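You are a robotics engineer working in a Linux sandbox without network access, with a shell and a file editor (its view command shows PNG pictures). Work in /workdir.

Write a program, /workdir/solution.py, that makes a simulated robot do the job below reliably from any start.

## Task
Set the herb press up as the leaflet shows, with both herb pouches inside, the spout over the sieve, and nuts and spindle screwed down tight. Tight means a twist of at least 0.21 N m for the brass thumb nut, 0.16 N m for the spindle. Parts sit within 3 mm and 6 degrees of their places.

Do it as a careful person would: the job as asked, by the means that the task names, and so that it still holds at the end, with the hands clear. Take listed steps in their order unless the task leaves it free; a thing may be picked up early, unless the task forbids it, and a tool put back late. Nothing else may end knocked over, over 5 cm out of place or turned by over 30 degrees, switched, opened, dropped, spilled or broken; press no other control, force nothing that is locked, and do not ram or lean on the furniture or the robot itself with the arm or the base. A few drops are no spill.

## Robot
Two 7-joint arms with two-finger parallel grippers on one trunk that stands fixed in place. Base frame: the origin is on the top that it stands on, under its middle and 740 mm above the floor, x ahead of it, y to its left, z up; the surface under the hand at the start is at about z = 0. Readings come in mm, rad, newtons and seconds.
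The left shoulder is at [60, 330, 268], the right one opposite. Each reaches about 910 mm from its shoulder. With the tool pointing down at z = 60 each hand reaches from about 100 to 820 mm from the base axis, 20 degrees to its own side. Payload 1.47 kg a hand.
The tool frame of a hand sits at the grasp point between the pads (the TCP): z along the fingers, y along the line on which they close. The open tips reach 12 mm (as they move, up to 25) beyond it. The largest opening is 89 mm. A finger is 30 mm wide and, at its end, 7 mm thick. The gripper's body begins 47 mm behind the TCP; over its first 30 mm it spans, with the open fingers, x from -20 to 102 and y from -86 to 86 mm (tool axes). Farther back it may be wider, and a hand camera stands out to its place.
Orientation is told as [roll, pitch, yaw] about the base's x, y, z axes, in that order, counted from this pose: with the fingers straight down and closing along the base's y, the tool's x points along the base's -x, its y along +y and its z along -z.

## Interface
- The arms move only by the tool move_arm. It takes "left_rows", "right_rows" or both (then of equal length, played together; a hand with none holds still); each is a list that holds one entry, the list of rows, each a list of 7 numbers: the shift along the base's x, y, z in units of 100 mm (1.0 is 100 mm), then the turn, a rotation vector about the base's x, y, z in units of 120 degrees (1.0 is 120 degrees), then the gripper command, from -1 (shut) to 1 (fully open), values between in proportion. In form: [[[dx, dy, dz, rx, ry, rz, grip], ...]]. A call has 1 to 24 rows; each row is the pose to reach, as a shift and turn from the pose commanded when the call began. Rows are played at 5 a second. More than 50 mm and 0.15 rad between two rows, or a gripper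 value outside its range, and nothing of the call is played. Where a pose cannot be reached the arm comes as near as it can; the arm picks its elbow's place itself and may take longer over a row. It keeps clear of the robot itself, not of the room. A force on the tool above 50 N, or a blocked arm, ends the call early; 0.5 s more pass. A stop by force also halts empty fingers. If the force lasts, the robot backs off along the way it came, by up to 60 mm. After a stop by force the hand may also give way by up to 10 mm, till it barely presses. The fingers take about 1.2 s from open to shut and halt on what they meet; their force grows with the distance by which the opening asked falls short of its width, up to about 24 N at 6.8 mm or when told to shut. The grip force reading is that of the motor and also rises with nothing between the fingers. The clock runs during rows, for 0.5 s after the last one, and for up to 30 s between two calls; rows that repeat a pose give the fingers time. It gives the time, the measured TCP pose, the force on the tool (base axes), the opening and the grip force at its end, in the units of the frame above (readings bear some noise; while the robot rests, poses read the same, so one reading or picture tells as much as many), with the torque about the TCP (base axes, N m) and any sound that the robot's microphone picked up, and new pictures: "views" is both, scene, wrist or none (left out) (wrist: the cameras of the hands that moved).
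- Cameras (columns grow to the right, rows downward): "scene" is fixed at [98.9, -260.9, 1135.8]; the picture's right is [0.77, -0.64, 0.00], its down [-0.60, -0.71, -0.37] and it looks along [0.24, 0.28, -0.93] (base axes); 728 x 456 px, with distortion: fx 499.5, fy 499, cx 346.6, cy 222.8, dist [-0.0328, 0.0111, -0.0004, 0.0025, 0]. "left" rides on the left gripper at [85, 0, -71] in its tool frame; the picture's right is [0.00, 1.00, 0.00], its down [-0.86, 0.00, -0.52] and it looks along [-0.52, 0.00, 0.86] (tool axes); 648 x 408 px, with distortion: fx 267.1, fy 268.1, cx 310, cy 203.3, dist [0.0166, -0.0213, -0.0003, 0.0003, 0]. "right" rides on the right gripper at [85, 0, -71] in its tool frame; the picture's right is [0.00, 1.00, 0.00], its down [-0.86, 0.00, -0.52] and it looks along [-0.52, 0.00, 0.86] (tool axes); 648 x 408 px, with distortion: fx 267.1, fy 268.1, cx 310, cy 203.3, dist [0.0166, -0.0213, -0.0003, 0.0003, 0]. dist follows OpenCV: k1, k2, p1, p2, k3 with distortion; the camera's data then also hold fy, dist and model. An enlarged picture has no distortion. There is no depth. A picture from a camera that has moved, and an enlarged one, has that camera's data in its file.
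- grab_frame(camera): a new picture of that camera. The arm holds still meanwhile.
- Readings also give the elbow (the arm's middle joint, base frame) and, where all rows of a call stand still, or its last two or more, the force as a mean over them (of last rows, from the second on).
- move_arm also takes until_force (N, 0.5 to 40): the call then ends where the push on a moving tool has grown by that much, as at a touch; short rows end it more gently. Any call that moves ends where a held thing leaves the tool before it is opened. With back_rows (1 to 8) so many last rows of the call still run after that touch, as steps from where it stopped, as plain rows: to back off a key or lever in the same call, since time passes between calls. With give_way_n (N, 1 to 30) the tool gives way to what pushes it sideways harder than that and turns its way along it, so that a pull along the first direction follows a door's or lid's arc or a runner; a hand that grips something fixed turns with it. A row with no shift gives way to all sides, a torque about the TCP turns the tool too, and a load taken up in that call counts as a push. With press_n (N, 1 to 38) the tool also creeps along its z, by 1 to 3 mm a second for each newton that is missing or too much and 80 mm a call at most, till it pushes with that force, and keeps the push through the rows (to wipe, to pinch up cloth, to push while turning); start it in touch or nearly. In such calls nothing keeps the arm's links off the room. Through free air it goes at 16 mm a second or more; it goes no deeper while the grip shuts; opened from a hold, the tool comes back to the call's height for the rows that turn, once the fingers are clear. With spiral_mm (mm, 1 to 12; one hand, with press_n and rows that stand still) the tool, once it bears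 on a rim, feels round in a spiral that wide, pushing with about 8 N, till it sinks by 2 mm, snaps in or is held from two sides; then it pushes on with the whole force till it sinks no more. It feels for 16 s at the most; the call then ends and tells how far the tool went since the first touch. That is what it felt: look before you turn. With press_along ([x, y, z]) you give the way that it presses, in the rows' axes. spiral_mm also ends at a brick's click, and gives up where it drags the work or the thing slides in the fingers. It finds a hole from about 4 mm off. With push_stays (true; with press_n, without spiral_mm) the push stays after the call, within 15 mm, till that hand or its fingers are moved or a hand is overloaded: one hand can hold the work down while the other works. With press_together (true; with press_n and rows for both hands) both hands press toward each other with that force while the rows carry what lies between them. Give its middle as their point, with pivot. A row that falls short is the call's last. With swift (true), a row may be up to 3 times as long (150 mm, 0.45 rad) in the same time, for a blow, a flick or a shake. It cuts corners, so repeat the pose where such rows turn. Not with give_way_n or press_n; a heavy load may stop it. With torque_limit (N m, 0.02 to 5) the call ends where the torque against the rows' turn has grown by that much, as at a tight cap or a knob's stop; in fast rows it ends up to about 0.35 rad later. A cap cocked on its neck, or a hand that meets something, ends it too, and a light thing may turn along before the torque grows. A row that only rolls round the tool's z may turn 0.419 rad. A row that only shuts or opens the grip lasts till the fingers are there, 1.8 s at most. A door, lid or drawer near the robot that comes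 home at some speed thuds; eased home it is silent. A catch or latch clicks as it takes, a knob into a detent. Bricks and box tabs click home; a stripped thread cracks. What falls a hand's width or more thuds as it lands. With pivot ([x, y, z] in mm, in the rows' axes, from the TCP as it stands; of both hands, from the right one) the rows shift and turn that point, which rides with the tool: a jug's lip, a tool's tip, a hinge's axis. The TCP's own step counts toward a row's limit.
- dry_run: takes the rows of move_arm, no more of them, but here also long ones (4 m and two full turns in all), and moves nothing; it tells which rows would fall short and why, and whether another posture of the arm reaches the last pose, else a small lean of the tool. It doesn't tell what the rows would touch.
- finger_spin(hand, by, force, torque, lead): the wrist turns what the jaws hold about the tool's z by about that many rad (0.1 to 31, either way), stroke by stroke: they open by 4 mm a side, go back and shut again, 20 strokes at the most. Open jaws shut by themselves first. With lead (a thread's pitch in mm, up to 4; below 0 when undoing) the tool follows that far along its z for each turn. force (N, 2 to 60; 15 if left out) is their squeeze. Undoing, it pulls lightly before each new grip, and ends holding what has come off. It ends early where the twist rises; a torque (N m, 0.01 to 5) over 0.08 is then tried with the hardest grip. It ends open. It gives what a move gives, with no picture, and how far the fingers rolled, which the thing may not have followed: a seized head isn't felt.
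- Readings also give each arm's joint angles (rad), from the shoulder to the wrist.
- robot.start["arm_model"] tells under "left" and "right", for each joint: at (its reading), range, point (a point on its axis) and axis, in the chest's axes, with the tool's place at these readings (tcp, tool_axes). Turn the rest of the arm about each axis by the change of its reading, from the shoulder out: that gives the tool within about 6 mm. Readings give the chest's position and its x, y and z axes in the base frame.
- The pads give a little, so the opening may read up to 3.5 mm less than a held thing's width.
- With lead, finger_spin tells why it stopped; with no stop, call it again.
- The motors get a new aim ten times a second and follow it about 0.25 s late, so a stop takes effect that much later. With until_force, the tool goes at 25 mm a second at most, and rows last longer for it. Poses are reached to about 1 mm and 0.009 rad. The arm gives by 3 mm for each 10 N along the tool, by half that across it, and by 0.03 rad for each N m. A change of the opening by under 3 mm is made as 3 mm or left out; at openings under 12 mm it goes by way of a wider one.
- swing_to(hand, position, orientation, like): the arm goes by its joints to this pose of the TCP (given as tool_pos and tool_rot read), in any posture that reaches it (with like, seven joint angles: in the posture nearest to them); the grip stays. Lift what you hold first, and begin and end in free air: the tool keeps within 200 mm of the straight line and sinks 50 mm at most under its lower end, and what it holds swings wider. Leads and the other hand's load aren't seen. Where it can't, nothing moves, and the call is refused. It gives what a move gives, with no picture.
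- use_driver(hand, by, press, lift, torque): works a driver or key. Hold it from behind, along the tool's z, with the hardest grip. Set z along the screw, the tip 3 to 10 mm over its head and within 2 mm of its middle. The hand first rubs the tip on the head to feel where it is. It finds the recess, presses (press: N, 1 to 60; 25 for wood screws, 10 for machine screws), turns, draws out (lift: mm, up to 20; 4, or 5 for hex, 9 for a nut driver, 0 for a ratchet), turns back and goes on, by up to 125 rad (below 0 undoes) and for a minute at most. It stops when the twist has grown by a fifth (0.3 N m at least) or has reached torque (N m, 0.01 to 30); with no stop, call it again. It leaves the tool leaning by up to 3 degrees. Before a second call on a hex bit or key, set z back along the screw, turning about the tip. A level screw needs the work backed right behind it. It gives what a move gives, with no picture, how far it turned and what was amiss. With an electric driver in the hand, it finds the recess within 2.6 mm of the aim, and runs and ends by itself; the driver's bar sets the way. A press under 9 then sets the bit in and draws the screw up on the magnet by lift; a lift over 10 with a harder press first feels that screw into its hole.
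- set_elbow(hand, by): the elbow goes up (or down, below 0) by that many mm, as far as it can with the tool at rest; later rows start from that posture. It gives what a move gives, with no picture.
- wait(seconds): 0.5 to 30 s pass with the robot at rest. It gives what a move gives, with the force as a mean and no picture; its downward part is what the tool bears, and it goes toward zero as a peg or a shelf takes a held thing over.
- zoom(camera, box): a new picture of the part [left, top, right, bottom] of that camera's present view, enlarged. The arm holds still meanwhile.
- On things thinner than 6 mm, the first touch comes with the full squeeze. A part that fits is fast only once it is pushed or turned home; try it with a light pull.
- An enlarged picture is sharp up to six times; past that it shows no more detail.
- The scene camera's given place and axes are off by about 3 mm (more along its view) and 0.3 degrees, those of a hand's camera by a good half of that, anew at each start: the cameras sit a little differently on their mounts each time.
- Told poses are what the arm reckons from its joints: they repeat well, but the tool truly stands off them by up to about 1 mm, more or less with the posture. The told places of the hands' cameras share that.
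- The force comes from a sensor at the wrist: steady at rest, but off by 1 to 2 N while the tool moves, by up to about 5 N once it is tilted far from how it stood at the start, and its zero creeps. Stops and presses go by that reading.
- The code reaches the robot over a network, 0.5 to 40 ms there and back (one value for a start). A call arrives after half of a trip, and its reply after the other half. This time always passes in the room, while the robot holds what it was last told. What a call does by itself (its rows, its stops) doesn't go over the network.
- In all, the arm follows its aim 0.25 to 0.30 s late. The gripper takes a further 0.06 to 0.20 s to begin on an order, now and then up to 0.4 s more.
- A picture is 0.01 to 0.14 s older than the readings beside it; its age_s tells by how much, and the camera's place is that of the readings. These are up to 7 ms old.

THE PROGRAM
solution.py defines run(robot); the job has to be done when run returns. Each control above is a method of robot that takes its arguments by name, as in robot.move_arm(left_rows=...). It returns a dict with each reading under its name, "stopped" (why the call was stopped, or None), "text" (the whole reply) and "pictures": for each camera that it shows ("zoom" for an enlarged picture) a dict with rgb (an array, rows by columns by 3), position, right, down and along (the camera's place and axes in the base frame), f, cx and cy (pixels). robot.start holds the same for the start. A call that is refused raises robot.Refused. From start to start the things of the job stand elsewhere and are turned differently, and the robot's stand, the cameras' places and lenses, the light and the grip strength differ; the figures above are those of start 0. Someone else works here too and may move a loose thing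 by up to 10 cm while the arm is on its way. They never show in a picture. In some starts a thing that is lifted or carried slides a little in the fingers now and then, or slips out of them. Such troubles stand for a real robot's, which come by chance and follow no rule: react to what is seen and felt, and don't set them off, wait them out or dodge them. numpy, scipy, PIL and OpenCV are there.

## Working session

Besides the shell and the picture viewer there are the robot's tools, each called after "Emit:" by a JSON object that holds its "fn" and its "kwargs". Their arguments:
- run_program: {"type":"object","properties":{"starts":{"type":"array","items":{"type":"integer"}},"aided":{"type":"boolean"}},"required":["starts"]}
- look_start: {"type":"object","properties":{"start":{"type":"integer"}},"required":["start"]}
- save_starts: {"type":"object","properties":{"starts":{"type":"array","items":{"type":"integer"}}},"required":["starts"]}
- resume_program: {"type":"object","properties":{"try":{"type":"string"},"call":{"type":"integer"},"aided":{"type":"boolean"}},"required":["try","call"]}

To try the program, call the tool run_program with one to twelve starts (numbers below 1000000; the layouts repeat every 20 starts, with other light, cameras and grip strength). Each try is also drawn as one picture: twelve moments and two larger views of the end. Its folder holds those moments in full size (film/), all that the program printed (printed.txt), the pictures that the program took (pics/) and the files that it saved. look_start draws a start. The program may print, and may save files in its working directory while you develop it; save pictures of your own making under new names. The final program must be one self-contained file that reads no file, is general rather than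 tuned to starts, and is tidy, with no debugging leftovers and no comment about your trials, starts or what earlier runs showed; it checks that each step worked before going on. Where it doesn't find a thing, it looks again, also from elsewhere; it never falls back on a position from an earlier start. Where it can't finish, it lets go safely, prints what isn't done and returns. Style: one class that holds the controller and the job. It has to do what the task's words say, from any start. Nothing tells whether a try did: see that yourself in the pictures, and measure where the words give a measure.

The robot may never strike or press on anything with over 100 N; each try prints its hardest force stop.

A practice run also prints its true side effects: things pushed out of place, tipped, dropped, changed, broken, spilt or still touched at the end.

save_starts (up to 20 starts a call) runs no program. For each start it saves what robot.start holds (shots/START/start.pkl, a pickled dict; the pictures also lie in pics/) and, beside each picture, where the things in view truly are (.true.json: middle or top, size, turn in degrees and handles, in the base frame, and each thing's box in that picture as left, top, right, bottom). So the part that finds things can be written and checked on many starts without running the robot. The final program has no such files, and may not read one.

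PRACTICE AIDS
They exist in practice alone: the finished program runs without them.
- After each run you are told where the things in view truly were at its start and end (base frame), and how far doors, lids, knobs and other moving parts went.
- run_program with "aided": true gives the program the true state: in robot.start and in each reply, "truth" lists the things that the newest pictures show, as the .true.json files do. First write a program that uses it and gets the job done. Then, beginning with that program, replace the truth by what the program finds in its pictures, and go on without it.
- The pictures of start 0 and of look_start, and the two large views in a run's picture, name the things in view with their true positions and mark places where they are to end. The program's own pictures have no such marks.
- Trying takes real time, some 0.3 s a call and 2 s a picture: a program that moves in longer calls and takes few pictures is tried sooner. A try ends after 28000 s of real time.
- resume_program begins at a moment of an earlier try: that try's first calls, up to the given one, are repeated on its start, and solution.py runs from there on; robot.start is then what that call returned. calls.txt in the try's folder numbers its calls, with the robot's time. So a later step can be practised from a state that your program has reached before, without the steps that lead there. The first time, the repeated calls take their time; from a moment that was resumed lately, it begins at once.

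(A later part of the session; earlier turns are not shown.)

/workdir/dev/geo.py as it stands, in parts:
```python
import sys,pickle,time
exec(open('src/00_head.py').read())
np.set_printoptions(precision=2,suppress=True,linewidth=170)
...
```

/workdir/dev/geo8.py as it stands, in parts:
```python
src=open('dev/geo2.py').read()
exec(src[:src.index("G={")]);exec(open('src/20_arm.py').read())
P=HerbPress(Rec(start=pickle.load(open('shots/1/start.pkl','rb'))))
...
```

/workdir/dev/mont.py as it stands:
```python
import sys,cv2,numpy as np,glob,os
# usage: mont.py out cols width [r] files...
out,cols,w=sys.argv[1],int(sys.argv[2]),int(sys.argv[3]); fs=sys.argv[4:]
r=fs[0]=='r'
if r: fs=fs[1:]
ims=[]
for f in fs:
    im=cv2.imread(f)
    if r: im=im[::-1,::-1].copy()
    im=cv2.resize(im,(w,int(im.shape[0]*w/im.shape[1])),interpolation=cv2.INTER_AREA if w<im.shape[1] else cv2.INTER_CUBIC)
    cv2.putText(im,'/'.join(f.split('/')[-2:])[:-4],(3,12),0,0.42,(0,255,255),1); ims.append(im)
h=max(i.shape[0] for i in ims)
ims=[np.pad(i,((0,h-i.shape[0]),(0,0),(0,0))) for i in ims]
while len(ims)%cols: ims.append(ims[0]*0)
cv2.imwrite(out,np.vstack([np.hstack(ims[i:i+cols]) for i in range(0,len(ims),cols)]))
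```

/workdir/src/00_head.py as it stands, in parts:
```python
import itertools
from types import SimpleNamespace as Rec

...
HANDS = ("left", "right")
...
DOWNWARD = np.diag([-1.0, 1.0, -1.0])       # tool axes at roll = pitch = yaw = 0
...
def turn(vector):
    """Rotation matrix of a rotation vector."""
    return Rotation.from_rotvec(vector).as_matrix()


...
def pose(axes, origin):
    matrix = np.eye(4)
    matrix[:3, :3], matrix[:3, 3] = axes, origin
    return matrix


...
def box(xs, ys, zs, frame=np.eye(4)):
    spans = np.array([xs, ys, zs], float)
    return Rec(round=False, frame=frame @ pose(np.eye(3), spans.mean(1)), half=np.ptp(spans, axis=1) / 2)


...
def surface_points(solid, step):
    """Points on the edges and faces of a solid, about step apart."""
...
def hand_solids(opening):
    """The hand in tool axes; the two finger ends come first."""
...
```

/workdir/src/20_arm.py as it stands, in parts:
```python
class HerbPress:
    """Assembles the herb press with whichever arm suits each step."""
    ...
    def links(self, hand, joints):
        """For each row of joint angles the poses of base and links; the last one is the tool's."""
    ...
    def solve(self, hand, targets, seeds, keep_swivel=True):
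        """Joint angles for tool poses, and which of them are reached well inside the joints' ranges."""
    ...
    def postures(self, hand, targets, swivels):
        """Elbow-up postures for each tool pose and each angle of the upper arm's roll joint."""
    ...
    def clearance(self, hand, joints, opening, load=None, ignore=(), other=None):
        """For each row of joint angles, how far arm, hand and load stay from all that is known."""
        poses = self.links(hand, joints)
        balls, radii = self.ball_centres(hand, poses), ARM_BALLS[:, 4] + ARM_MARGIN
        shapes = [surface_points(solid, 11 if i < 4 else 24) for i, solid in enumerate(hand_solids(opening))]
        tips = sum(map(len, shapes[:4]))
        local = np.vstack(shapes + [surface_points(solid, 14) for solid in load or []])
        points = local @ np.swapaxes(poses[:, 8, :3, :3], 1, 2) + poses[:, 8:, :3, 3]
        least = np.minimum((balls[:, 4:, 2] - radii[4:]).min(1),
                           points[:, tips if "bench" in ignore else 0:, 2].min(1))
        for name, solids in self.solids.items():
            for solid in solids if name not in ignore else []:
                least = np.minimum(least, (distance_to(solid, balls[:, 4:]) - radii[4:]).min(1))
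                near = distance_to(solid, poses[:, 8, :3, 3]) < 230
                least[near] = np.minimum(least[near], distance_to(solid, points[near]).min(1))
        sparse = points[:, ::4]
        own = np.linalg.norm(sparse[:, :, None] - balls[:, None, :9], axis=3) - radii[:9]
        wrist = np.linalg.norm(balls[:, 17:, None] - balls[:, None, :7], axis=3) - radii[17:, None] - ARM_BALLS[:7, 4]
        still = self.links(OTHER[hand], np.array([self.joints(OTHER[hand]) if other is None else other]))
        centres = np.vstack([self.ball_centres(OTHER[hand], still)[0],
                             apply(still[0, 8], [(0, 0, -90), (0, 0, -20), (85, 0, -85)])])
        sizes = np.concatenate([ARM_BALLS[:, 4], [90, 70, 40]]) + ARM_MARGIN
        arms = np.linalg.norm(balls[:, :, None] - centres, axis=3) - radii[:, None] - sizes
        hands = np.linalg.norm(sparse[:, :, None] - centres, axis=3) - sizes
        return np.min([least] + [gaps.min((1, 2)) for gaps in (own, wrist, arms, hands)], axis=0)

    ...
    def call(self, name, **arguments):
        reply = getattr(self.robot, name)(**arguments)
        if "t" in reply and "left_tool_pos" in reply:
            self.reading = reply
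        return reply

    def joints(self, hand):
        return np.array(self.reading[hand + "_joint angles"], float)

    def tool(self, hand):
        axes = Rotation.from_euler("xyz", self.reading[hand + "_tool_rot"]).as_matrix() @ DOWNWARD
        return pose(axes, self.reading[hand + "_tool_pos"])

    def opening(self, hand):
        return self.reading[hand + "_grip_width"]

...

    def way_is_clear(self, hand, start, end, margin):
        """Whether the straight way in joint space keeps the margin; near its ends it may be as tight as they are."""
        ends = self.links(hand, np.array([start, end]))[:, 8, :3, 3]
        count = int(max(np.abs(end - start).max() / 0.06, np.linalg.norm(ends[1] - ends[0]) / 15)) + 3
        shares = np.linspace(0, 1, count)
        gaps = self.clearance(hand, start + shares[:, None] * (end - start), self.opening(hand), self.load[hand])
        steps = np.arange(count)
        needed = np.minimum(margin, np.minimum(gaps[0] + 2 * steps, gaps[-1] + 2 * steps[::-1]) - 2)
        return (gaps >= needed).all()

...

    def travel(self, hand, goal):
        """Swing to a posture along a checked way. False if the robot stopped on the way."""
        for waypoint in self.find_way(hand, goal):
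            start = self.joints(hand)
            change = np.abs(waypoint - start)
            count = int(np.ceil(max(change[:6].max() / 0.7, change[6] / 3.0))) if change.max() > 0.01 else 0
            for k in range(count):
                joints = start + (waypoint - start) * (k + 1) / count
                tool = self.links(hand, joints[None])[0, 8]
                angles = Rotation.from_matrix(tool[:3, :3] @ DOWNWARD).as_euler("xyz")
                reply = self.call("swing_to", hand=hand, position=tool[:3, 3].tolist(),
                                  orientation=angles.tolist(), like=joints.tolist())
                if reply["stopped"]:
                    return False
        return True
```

View /workdir/start0/pics/000_scene.png

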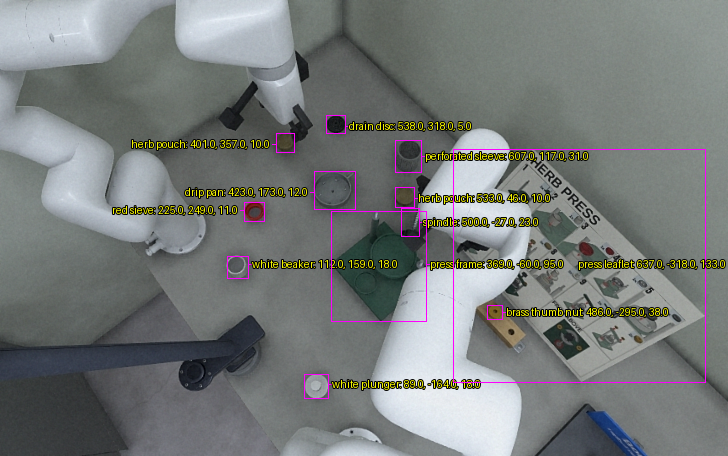

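View /workdir/start0/pics/000_right.png

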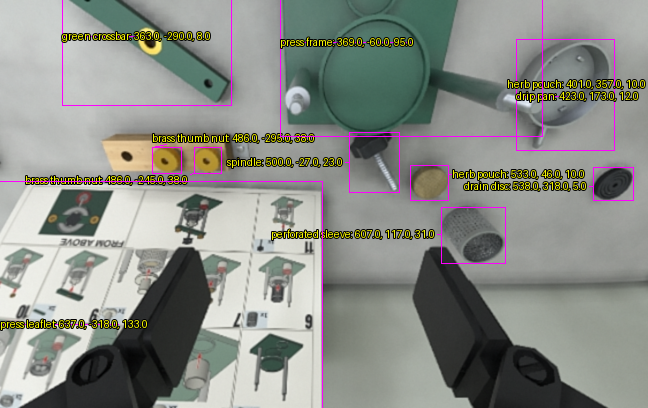

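```bash
cd /workdir; python3 - <<'E'
import json,pickle,numpy as np
for i in range(20):
    s=pickle.load(open(f'shots/{i}/start.pkl','rb'))
    T={}
    for c in ('scene','left','right'):
        for t in json.load(open(f'shots/{i}/pics/000_{c}.true.json'))['things']:
            T[(t['name'],tuple(t['centre']))]=t
    f=[t for t in T.values() if t['name']=='press frame'][0]['centre']
    print(i,'F',int(f[0]),int(f[1]),'L',np.round(s['left_tool_pos']).astype(int),'R',np.round(s['right_tool_pos']).astype(int),' '.join(f"{t['name'].split()[-1][:4]}({t['centre'][0]:.0f},{t['centre'][1]:.0f}"+(f",{t['yaw']:.0f}" if t['name'] in('spindle','drip pan','green crossbar') else '')+")" for t in T.values() if t['name'] not in('press frame','press leaflet')))
E
python3 dev/mont.py dev/a.png 4 480 r $(for i in 1 2 3 4 6 7 8 9 10 11 12 13 14 15 16 17; do echo shots/$i/pics/000_right.png; done)
```

```text
0 F 369 -60 L [333 206 368] R [ 447 -119  277] beak(112,159) siev(225,249) pan(423,173,94) disc(538,318) slee(607,117) pouc(401,357) pouc(533,46) plun(89,-164) cros(363,-290,53) nut(486,-245) nut(486,-295) spin(500,-27,-57)
1 F 319 40 L [410 402 333] R [489 -58 361] beak(159,146) siev(301,346) pan(294,218,-80) disc(553,293) slee(527,143) pouc(495,40) pouc(417,297) plun(155,-201) cros(342,-181,88) nut(436,-145) nut(436,-195) spin(249,-138,129)
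2 F 369 -60 L [398 236 332] R [ 373 -119  354] beak(224,173) siev(342,89) pan(584,-2,128) disc(119,213) slee(607,131) pouc(180,58) pouc(479,139) plun(233,-198) cros(329,-270,96) nut(486,-245) nut(486,-295) spin(432,-462,67)
3 F 369 240 L [317 464 370] R [462  21 288] beak(192,52) siev(595,523) pan(121,536,141) disc(351,618) slee(441,404) pouc(628,343) pouc(548,276) plun(206,373) cros(317,6,67) nut(486,55) nut(485,-42) spin(473,-126,-39)
4 F 369 -60 L [348 179 366] R [382 -80 317] beak(513,263) siev(425,308) pan(378,213,-88) disc(506,160) slee(648,80) pouc(176,-2) pouc(179,209) plun(410,-277) cros(332,-394,-158) nut(486,-245) nut(486,-295) spin(143,-238,94)
5 F 369 -60 L [371 278 332] R [457 -75 276] beak(198,30) siev(263,135) pan(572,8,104) disc(522,325) slee(388,122) pouc(493,176) pouc(196,306) plun(187,-108) cros(256,-296,5) nut(486,-245) nut(486,-295) spin(385,-376,-2)
6 F 369 -60 L [402 229 280] R [ 370 -128  326] beak(346,281) siev(208,30) pan(335,126,101) disc(114,172) slee(346,-221) pouc(422,289) pouc(510,159) plun(192,-119) cros(304,-319,-172) nut(486,-245) nut(485,-295) spin(503,-8,162)
7 F 369 -60 L [425 182 309] R [ 362 -150  339] beak(203,-142) siev(238,287) pan(416,133,-49) disc(246,121) slee(146,106) pouc(430,284) pouc(564,189) plun(177,-324) cros(343,-223,-178) nut(486,-245) nut(486,-295) spin(588,-11,-162)
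8 F 319 -110 L [396 238 279] R [387 -61 288] beak(342,345) pan(323,146,-11) disc(268,304) slee(437,159) pouc(597,79) pouc(161,82) plun(86,-100) cros(326,-458,67) nut(436,-295) nut(436,-345) spin(448,-38,172)
9 F 269 -10 L [361 151 325] R [ 434 -162  268] beak(123,49) siev(338,365) pan(286,196,-84) slee(411,141) pouc(415,28) pouc(537,134) plun(101,-36) cros(233,-240,-163) nut(386,-195) nut(386,-245) spin(369,-372,-28)
10 F 319 -10 L [388 387 364] R [387 -62 287] beak(427,262) siev(123,201) pan(297,194,-71) disc(275,359) slee(425,133) pouc(523,205) pouc(616,270) plun(207,-234) cros(142,21,116) nut(436,-195) nut(436,-245) spin(288,-380,-137)
11 F 269 -110 L [384 258 327] R [ 448 -115  263] beak(444,113) siev(115,-1) pan(277,84,-62) disc(234,235) slee(570,8) pouc(469,-124) pouc(334,331) cros(232,-315,-72) nut(386,-295) nut(386,-345) spin(356,-431,13)
12 F 369 -60 L [406 222 327] R [ 425 -183  282] beak(674,48) siev(272,204) pan(395,99,-83) disc(123,148) slee(524,27) pouc(353,275) pouc(612,245) plun(284,-223) cros(350,-317,17) nut(486,-245) nut(486,-295) spin(486,-350,90)
13 F 318 40 L [363 363 329] R [462 -18 316] beak(497,112) siev(77,153) pan(349,250,-40) disc(186,443) slee(513,211) pouc(501,335) pouc(441,410) plun(165,165) cros(266,-263,3) nut(436,-145) nut(436,-195) spin(322,-147,-9)
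14 F 369 -60 L [440 397 291] R [385 -71 362] beak(255,230) siev(164,-18) pan(362,171,-10) disc(486,253) slee(583,-34) pouc(563,127) pouc(515,342) plun(285,-255) cros(400,-320,100) nut(486,-245) nut(486,-295) spin(483,-500,-105)
15 F 319 -110 L [416 203 308] R [ 372 -121  368] beak(380,74) siev(577,-64) pan(482,247,75) disc(248,286) slee(502,-55) pouc(449,128) pouc(275,63) plun(172,-178) cros(233,-422,70) nut(436,-295) nut(436,-345) spin(358,-293,137)
16 F 369 -60 L [387  63 305] R [ 396 -240  334] beak(196,42) siev(201,214) pan(359,393,-173) disc(231,-113) slee(558,257) pouc(545,33) pouc(466,116) plun(263,-232) cros(401,-361,80) nut(486,-245) nut(486,-295) spin(505,-389,-58)
17 F 319 -110 L [421 191 310] R [ 414 -206  322] beak(377,293) siev(117,209) pan(354,120,-25) disc(510,158) slee(476,48) pouc(461,-135) pouc(182,-32) plun(177,-414) cros(315,-382,96) nut(436,-295) nut(436,-345) spin(420,-446,36)
18 F 369 -60 L [445 127 268] R [ 338 -198  350] beak(190,116) siev(258,195) pan(416,163,-96) disc(117,-14) slee(597,-15) pouc(542,80) pouc(657,122) plun(352,-398) cros(257,-239,21) nut(486,-245) nut(486,-295) spin(423,-301,-62)
19 F 319 -110 L [449 111 269] R [ 336 -201  360] beak(134,-110) siev(253,215) pan(244,91,-85) disc(374,249) slee(408,84) pouc(517,100) plun(186,-323) cros(351,-390,-88) nut(436,-295) nut(436,-345) spin(431,-435,-88)
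```

View /workdir/dev/a.png

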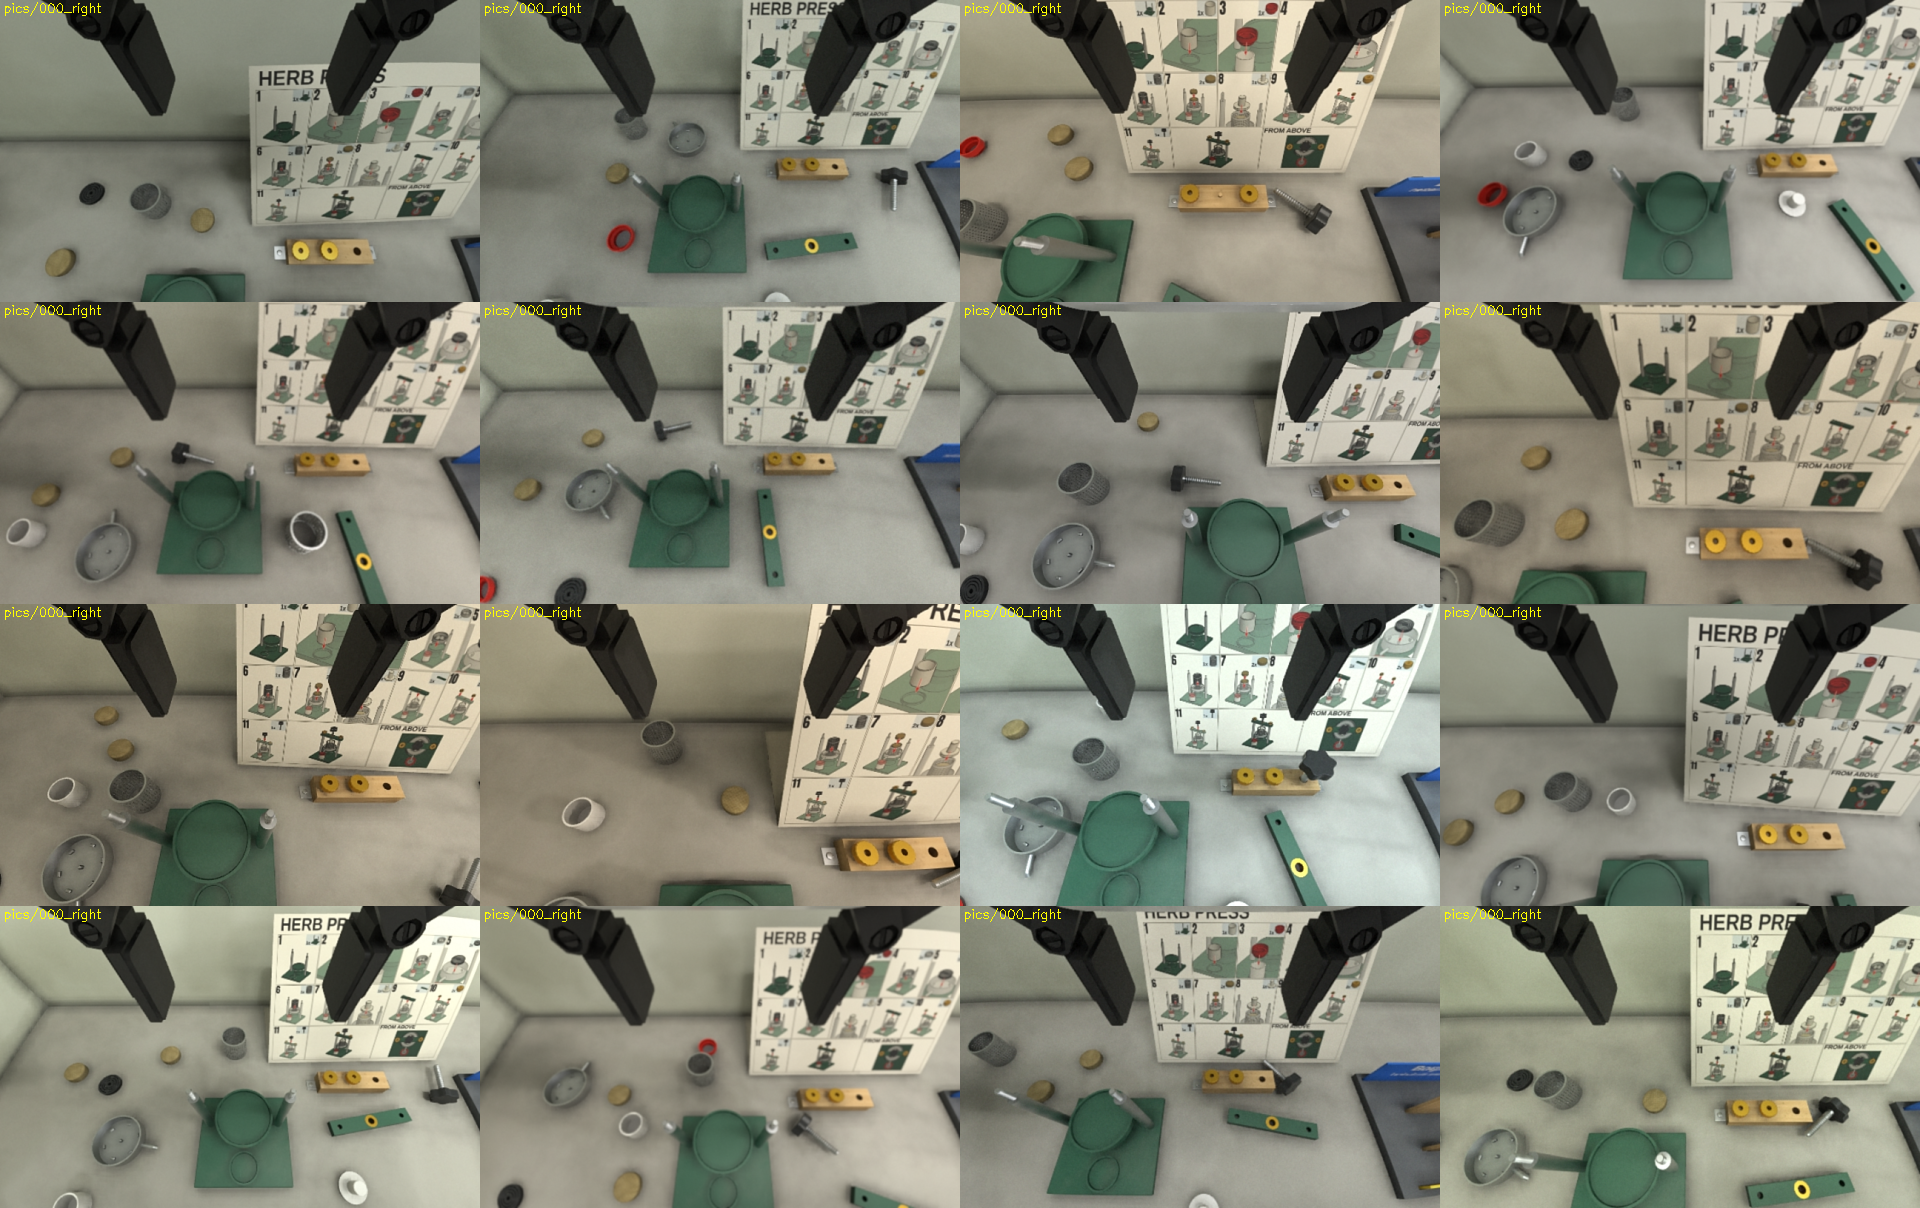

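```bash
cd /workdir; grep -v '^go' runs/005_start1/printed.txt | head -60; grep '^go' runs/005_start1/printed.txt | head -20; head -60 runs/005_start1/calls.txt | cut -c1-220
```

```text
no posture right [ 330. -430.   80.]
touch 89 88.0 12.008927622589937 [ 336.  -431.9   22.9] [ 336.1 -431.5   23. ] [ 4.7 -1.7 12.6] [-1.3  1.6  5.7] stopped in row 3 (right hand): the force on the tool changed by as much as was asked; the commanded pose now lies on the row's line, as far along as the tool got 7.1
touch 70 72.1 18.466483264210538 [ 335.4 -436.4   31.4] [ 335.7 -437.7   31.6] [-1.9 -9.9 19.6] [-1.8 -0.9  4.9] stopped in row 3 (right hand): the force on the tool changed by as much as was asked; the commanded pose now lies on the row's line, as far along as the tool got 10.9
touch 58 58.9 21.234753829797995 [ 333.9 -437.4   34.8] [ 333.7 -438.1   34.2] [ -8.8 -13.1  27.1] [-1.6  0.   3.8] stopped in row 4 (right hand): the force on the tool changed by as much as was asked; the commanded pose now lies on the row's line, as far along as the tool got 14.9
touch 47 48.1 23.054217551482182 [ 332.7 -437.7   37.1] [ 332.5 -438.    37.3] [ -6.6 -11.3  24. ] [-2.1  0.1  4.9] stopped in row 3 (right hand): the force on the tool changed by as much as was asked; the commanded pose now lies on the row's line, as far along as the tool got 19.4
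touch 30 30.5 24.671747731346578 [ 329.4 -430.2   30.1] [ 329.8 -430.3   25.1] [ 0.3  0.  -0.4] [-0.2 -0.1  0.3] stopped in row 8 (right hand): the force on the tool changed by as much as was asked; the commanded pose now lies on the row's line, as far along as the tool got 24.2
touch 10 10.5 24.85435260760991 [ 330.8 -429.8   31.4] [ 330.4 -429.9   25.2] [ 0.6  0.  -0.1] [ 0.  -0.2  0.5] stopped in row 8 (right hand): the force on the tool changed by as much as was asked; the commanded pose now lies on the row's line, as far along as the tool got 29.0
touch 0 0.0 24.258639865002145 [ 330.1 -430.1   30.6] [ 330.4 -429.9   24.6] [ 0.   0.2 -0.2] [-0.4  0.1  0.4] stopped in row 8 (right hand): the force on the tool changed by as much as was asked; the commanded pose now lies on the row's line, as far along as the tool got 33.7
t: 33.7
left_tool_pos: [380.0, 330.0, 380.0]
left_tool_rot: [-0.002, -0.002, 0.0]
left_ft_force: [0.0, 0.1, 0.1]
left_moment: [-0.02, -0.01, -0.01]
left_grip_width: 88.8
left_finger_force: 0.0
left_joint angles: [-0.747, -0.62, 0.494, 2.073, 0.281, 1.625, 2.824]
left_elbow: [-19.9, 222.0, 532.9]
right_tool_pos: [330.4, -429.9, 24.6]
right_tool_rot: [0.0, 0.0, 0.005]
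right_ft_force: [-0.4, 0.1, 0.4]
right_moment: [-0.01, -0.03, 0.0]
right_grip_width: 0.0
right_finger_force: 21.0
right_joint angles: [0.901, -0.442, -1.457, 2.827, -0.916, 0.565, -2.859]
right_elbow: [25.8, -456.0, 535.0]
right joints allow a turn about the tool's z of: [6.283, -0.349]
chest position: [0.0, -0.0, 268.2]
chest axes: [[1.0, 0.0, 0.0], [0.0, 1.0, 0.0], [0.0, 0.0, 1.0]]
stopped in row 8 (right hand): the force on the tool changed by as much as was asked; the commanded pose now lies on the row's line, as far along as the tool got
nudge [0, 0, 100] [-0.1 -0.2 99.7] [ 0.  -0.4 -0. ] [ 0.58 -0.84 -0.92  2.73 -0.72  1.12 -2.92] [ 0.56 -0.81 -0.89  2.74 -0.69  1.1  -2.94]
nudge [0.3, 0, 0] [ 0.9  0.3 -0.2] [0.1 0.4 0. ] [ 0.59 -0.84 -0.92  2.73 -0.72  1.12 -2.92] [ 0.59 -0.84 -0.92  2.74 -0.72  1.12 -2.92]
nudge [0.3, 0, 0] [ 0.  -0.1  0. ] [-0.1 -0.  -0. ] [ 0.59 -0.84 -0.92  2.73 -0.72  1.12 -2.92] [ 0.59 -0.83 -0.92  2.73 -0.72  1.12 -2.92]
nudge [0, 0.3, 0] [0. 0. 0.] [0. 0. 0.] [ 0.59 -0.84 -0.92  2.73 -0.72  1.12 -2.92] [ 0.59 -0.84 -0.92  2.73 -0.72  1.12 -2.91]
nudge [0, 0.3, 0] [ 0.   1.2 -0.1] [0. 0. 0.] [ 0.59 -0.84 -0.92  2.73 -0.72  1.12 -2.92] [ 0.59 -0.84 -0.92  2.73 -0.72  1.12 -2.91]
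nudge [-0.5, -0.5, 0] [ 0.2 -1.1 -0.2] [0. 0. 0.] [ 0.59 -0.84 -0.92  2.73 -0.72  1.12 -2.92] [ 0.59 -0.84 -0.92  2.73 -0.72  1.12 -2.91]
nudge [1, 0, 0] [0.  0.1 0.1] [0. 0. 0.] [ 0.59 -0.84 -0.92  2.73 -0.72  1.12 -2.92] [ 0.6  -0.83 -0.93  2.73 -0.72  1.11 -2.91]
nudge [60, 60, 0] [60.8 60.2  0.1] [-0.   0.2  0. ] [ 0.87 -0.58 -0.96  2.61 -0.58  0.98 -2.81] [ 0.88 -0.6  -0.97  2.61 -0.59  0.98 -2.8 ]
roll 45.3 [ 391.4 -370.   144.1] [ 0.39 -0.39 -0.51  2.64 -0.25  0.86 -0.61]
roll 47.1 [ 391.7 -370.2  144. ] [-0.01 -0.35 -0.11  2.64 -0.05  0.84  1.69]
EXC the right arm finds no clear way
EXC the right arm finds no clear way
EXC the right arm finds no clear way
EXC the right arm finds no clear way
no posture right [133.55  98.08 313.3 ]
EXC the right arm finds no clear way
no posture right [ 105.61 -201.    169.56]
no posture right [ 156.44 -250.37  169.56]
no posture right [ 391.35 -183.05  159.56]
no posture right [432.51 -95.73 189.56]
no posture right [ 485.35 -147.05  189.56]
no posture right [ 437.44 -194.37  189.56]
no posture right [ 432.51 -145.73  189.56]
no posture right [ 485.35 -197.05  189.56]
no posture right [ 437.44 -244.37  189.56]
no posture left [513.94 293.   139.44]
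no posture left [592.02 291.38 139.44]
no posture left [524.24 104.04 165.44]
EXC the left arm finds no clear way
no posture left [455.94  40.   144.44]
no posture left [492.24   1.04 144.44]
go left 1.2 4 [ 0.  -0.3  0.5] [ 0.01 -0.   -0.    0.   -0.   -0.    0.  ]
go right 51.6 158 [-0.21 -0.57 -0.06] [-0.   -0.01  0.01  0.    0.    0.   -0.  ]
go right 54.8 168 [-0.05 -0.15 -0.36] [-0.03 -0.    0.02  0.    0.02  0.   -0.02]
go right 61.0 187 [-0.01 -0.2  -0.06] [ 0.02 -0.   -0.02  0.   -0.02  0.    0.01]
go right 64.5 199 [-0.31  0.23 -0.36] [-0.01  0.    0.01 -0.    0.01  0.   -0.01]
go right 69.5 216 [-0.04  0.27  0.04] [-0.03 -0.    0.03  0.    0.02  0.   -0.01]
go right 79.0 249 [-0.31  0.   -0.46] [ 0.02 -0.   -0.02  0.   -0.01 -0.    0.01]
go right 80.9 257 [-0.51  0.1  -0.26] [ 0.02 -0.   -0.02  0.   -0.    0.    0.01]
go right 83.3 267 [-0.61  0.1   0.04] [ 0.01 -0.   -0.    0.   -0.01  0.    0.01]
go right 86.7 278 [0.09 0.33 0.24] [-0.02 -0.    0.02  0.    0.01  0.   -0.01]
go right 90.1 291 [ 0.35 -0.05 -0.26] [-0.03  0.    0.02 -0.    0.02  0.   -0.02]
go right 93.5 301 [-0.04 -0.13 -0.26] [-0.04 -0.01  0.04  0.    0.04 -0.   -0.03]
go right 97.5 315 [-0.1  0.3  0. ] [ 0. -0. -0.  0.  0.  0.  0.]
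go left 105.4 337 [-0.56 -0.1  -0.35] [-0.01 -0.    0.01  0.    0.   -0.   -0.  ]
go left 108.8 345 [-0.25  0.24 -0.45] [-0.06  0.    0.05  0.    0.01  0.   -0.01]
go left 112.3 356 [ 0.33 -0.28 -0.55] [-0.06 -0.    0.05  0.    0.01 -0.   -0.01]
go left 115.8 366 [-0.03 -0.1  -0.45] [-0.06  0.    0.05 -0.    0.02 -0.   -0.02]
go left 123.5 387 [ 0.26 -0.3   0.26] [-0.03 -0.02  0.03 -0.    0.03  0.01 -0.02]
go left 127.3 400 [ 0.46 -0.44 -0.04] [-0.02  0.01  0.01 -0.    0.02  0.   -0.02]
go left 130.6 411 [ 0.38  0.02 -0.04] [-0.02 -0.    0.02 -0.    0.02 -0.   -0.02]
1 1.2 s swing_to
2 1.9 s move_arm
3 6.1 s move_arm
4 7.1 s move_arm
5 7.8 s move_arm
6 9.0 s move_arm
7 9.7 s move_arm
8 10.9 s move_arm
9 11.7 s move_arm
10 12.8 s move_arm
11 13.5 s move_arm
12 14.9 s move_arm
13 16.2 s move_arm
14 17.3 s move_arm
15 18.4 s move_arm
16 19.4 s move_arm
17 20.1 s move_arm
18 21.3 s move_arm
19 22.0 s move_arm
20 24.2 s move_arm
21 24.9 s move_arm
22 26.1 s move_arm
23 26.8 s move_arm
24 29.0 s move_arm
25 29.7 s move_arm
26 30.9 s move_arm
27 31.6 s move_arm
28 33.7 s move_arm
29 34.5 s move_arm
30 36.4 s move_arm
31 37.8 s move_arm
32 38.5 s move_arm
33 39.2 s move_arm
34 40.0 s move_arm
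35 40.7 s move_arm
36 41.5 s move_arm
37 42.2 s move_arm
38 43.4 s move_arm
39 45.3 s move_arm
40 47.1 s move_arm
41 49.6 s swing_to
42 51.6 s swing_to
43 52.6 s wait
44 52.6 s zoom
45 54.8 s swing_to
46 55.8 s wait
47 55.8 s zoom
48 58.5 s swing_to
49 61.0 s swing_to
50 62.0 s wait
51 62.0 s zoom
52 64.5 s swing_to
53 65.5 s wait
54 65.5 s zoom
55 69.5 s swing_to
56 70.5 s wait
57 70.6 s zoom
58 71.6 s swing_to
59 74.9 s swing_to
60 78.1 s swing_to
```

```bash
cd /workdir; python3 dev/mont.py dev/a.png 4 490 $(ls runs/005_start1/pics/*zoom.png | awk 'NR%2==0')
```

```text
(no output)
```

View /workdir/dev/a.png

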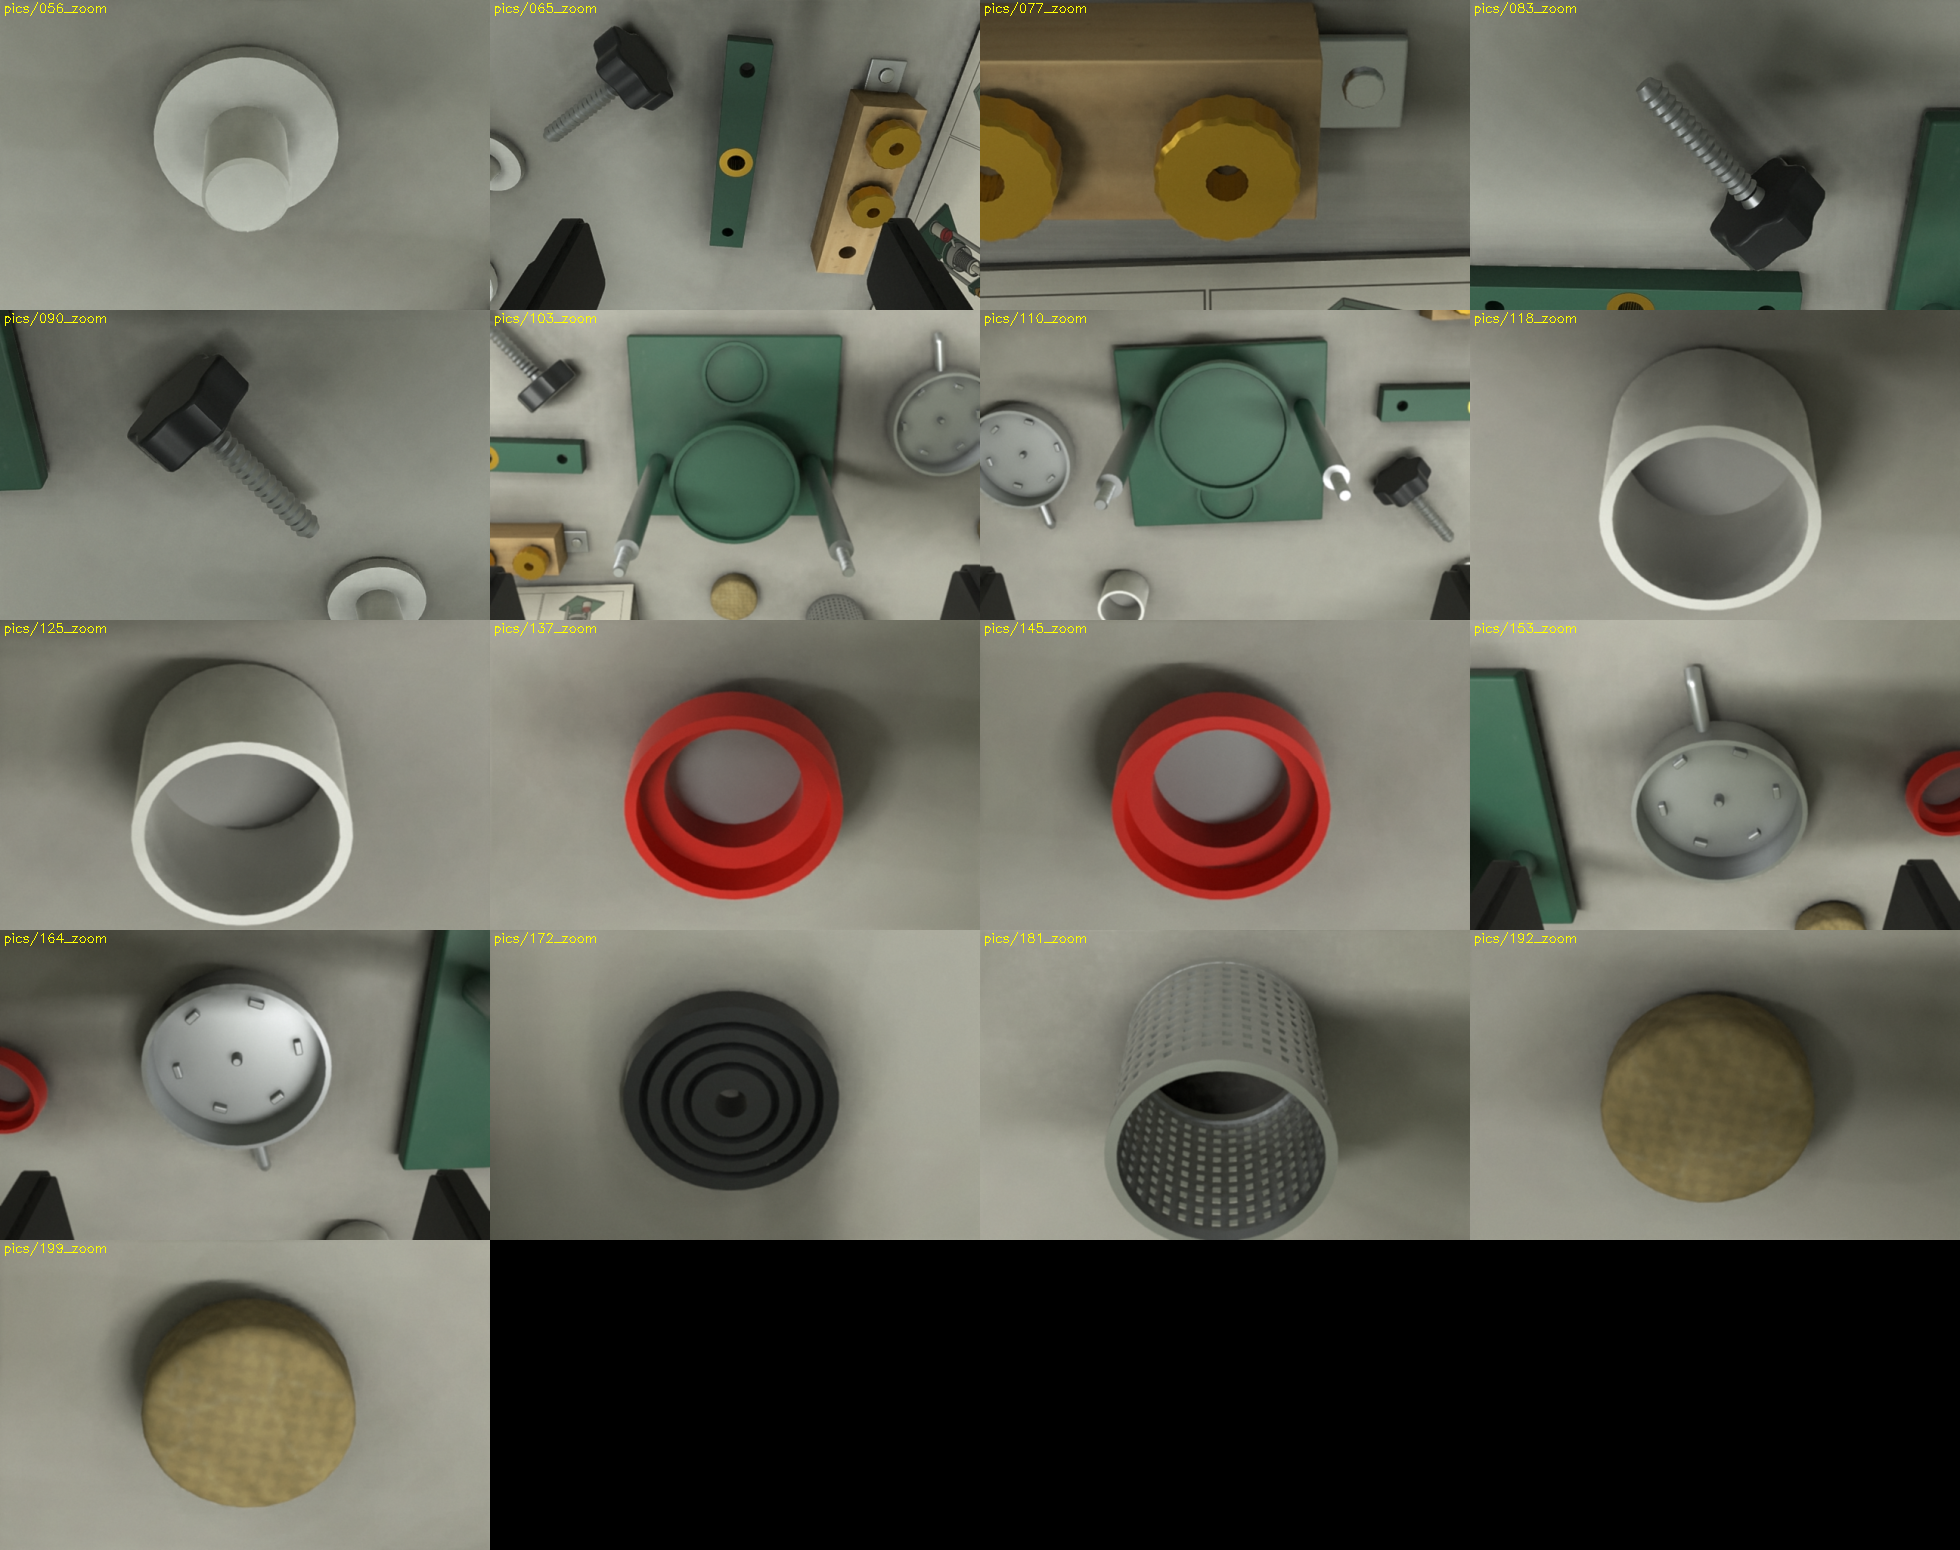

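```bash
cd /workdir; python3 - <<'E'
s=open('src/20_arm.py').read()
a=s.index("    def way_is_clear"); b=s.index("    def travel")
s=s[:a]+'''    def way_is_clear(self, hand, start, end, margin, upright=False):
        """Whether the straight way in joint space keeps the margin; near tight ends it need only widen."""
        ends = self.links(hand, np.array([start, end]))[:, 8, :3, 3]
        count = int(max(np.abs(end - start).max() / 0.06, np.linalg.norm(ends[1] - ends[0]) / 15)) + 3
        shares = np.linspace(0, 1, count)
        gaps = self.clearance(hand, start + shares[:, None] * (end - start), self.opening(hand), self.load[hand])
        widening = np.arange(count) * (0 if upright else 2)
        needed = np.minimum(margin, np.minimum(gaps[0] + widening, gaps[-1] + widening[::-1]) - 2)
        return (gaps >= needed).all()

    def find_way(self, hand, goal):
        """Joint-space waypoints to the goal: straight, else over the top, else by a detour."""
        start = self.joints(hand)
        if self.way_is_clear(hand, start, goal, 18):
            return [goal]
        ends = self.links(hand, np.array([start, goal]))[:, 8]
        limits = self.chains[hand].limits
        for margin, detours in ((18, 0), (18, 40), (8, 0), (8, 120)):
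            for height in (140, 190, 240, 290, 350, 420):
                raised = ends.copy()
                raised[:, 2, 3] = np.maximum(raised[:, 2, 3], height)
                (first, last), valid = self.solve(hand, raised, [start, goal])
                first, last = (first if valid[0] else start), (last if valid[1] else goal)
                if not all(self.way_is_clear(hand, *leg, margin, True) for leg in ((start, first), (last, goal))):
                    continue
                if not detours and self.way_is_clear(hand, first, last, margin):
                    return [first, last, goal]
                vias = (first + last) / 2 + self.rng.normal(size=(detours + 1, 7)) * [.4, .4, .4, .4, .2, .3, .6]
                vias = np.clip(vias, limits[:, 0] + 0.12, limits[:, 1] - 0.12)
                vias = vias[self.clearance(hand, vias, self.opening(hand), self.load[hand]) > margin]
                for via in sorted(vias, key=lambda q: np.abs(2 * q - first - last).sum())[:detours // 8]:
                    if self.way_is_clear(hand, first, via, margin) and self.way_is_clear(hand, via, last, margin):
                        return [first, via, last, goal]
        raise RuntimeError(f"the {hand} arm finds no clear way")

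'''+s[b:]
s=s.replace('''        shapes = [surface_points(solid, 11 if i < 4 else 24) for i, solid in enumerate(hand_solids(opening))]
        tips = sum(map(len, shapes[:4]))
''','''        shapes = hand_points(round(opening))
        tips = sum(map(len, shapes[:4]))
''')
open('src/20_arm.py','w').write(s)
s=open('src/00_head.py').read()
s=s.replace("import itertools\n","import functools\nimport itertools\n")
s+='''
@functools.cache
def hand_points(opening):
    return [surface_points(solid, 11 if i < 4 else 24) for i, solid in enumerate(hand_solids(opening))]


'''
open('src/00_head.py','w').write(s)
E
cat > dev/tail_common.py <<'E'


# ---- dev only
import time, pickle, json
np.set_printoptions(precision=2, suppress=True, linewidth=170)
T0=time.time()
def dump(name,obj): pickle.dump(obj,open(name+'.pkl','wb'))
E
cat > dev/t_survey.py <<'E'
def run(robot):
    self=HerbPress(robot)
    self.solids['room']=[box((640,900),(-2000,2000),(0,2000)),box((-2000,2000),(490,1200),(0,2000)),box((100,700),(-700,700),(0,200))]
    def go(h,T):
        q,ok=self.postures(h,T[None],[0,.4,-.4,.8,-.8])
        c=self.clearance(h,q,self.opening(h)); 
        print(h,ok,c)
        ok&=c>8
        if not ok.any(): print('no posture',h,T[:3,3]); return False
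        q=q[ok][0]
        r=self.travel(h,q)
        if not r: print(self.reading['text'])
        print('go',h,self.reading['t'],round(time.time()-T0),self.tool(h)[:3,3]-T[:3,3],self.joints(h)-q)
        return True
    data=[]
    def snap(h,name,b):
        p=self.call('zoom',camera=h,box=b)['pictures']['zoom']
        data.append(dict(name=name,hand=h,pic=p,tool=self.tool(h),q={k:self.joints(k) for k in HANDS},w=self.opening(h)))
    for name,x,y,z,pitch in (('A',350,240,380,0),('B',320,200,350,0.55)):
        for h,s in (('left',1),('right',-1)):
            go(h,pose(turn([0,pitch,0])@DOWNWARD,[x,s*y,z]))
        self.call('wait',seconds=0.5)
        for h in HANDS:
            for b in ([0,0,370,260],[278,0,648,260]): snap(h,name,b)
    dump('data',data); dump('start',robot.start)
    print('time',time.time()-T0,time.time())
E
cat src/00_head.py src/20_arm.py dev/tail_common.py dev/t_survey.py > solution.py; python3 -c "import solution"
```

```text
(no output)
```

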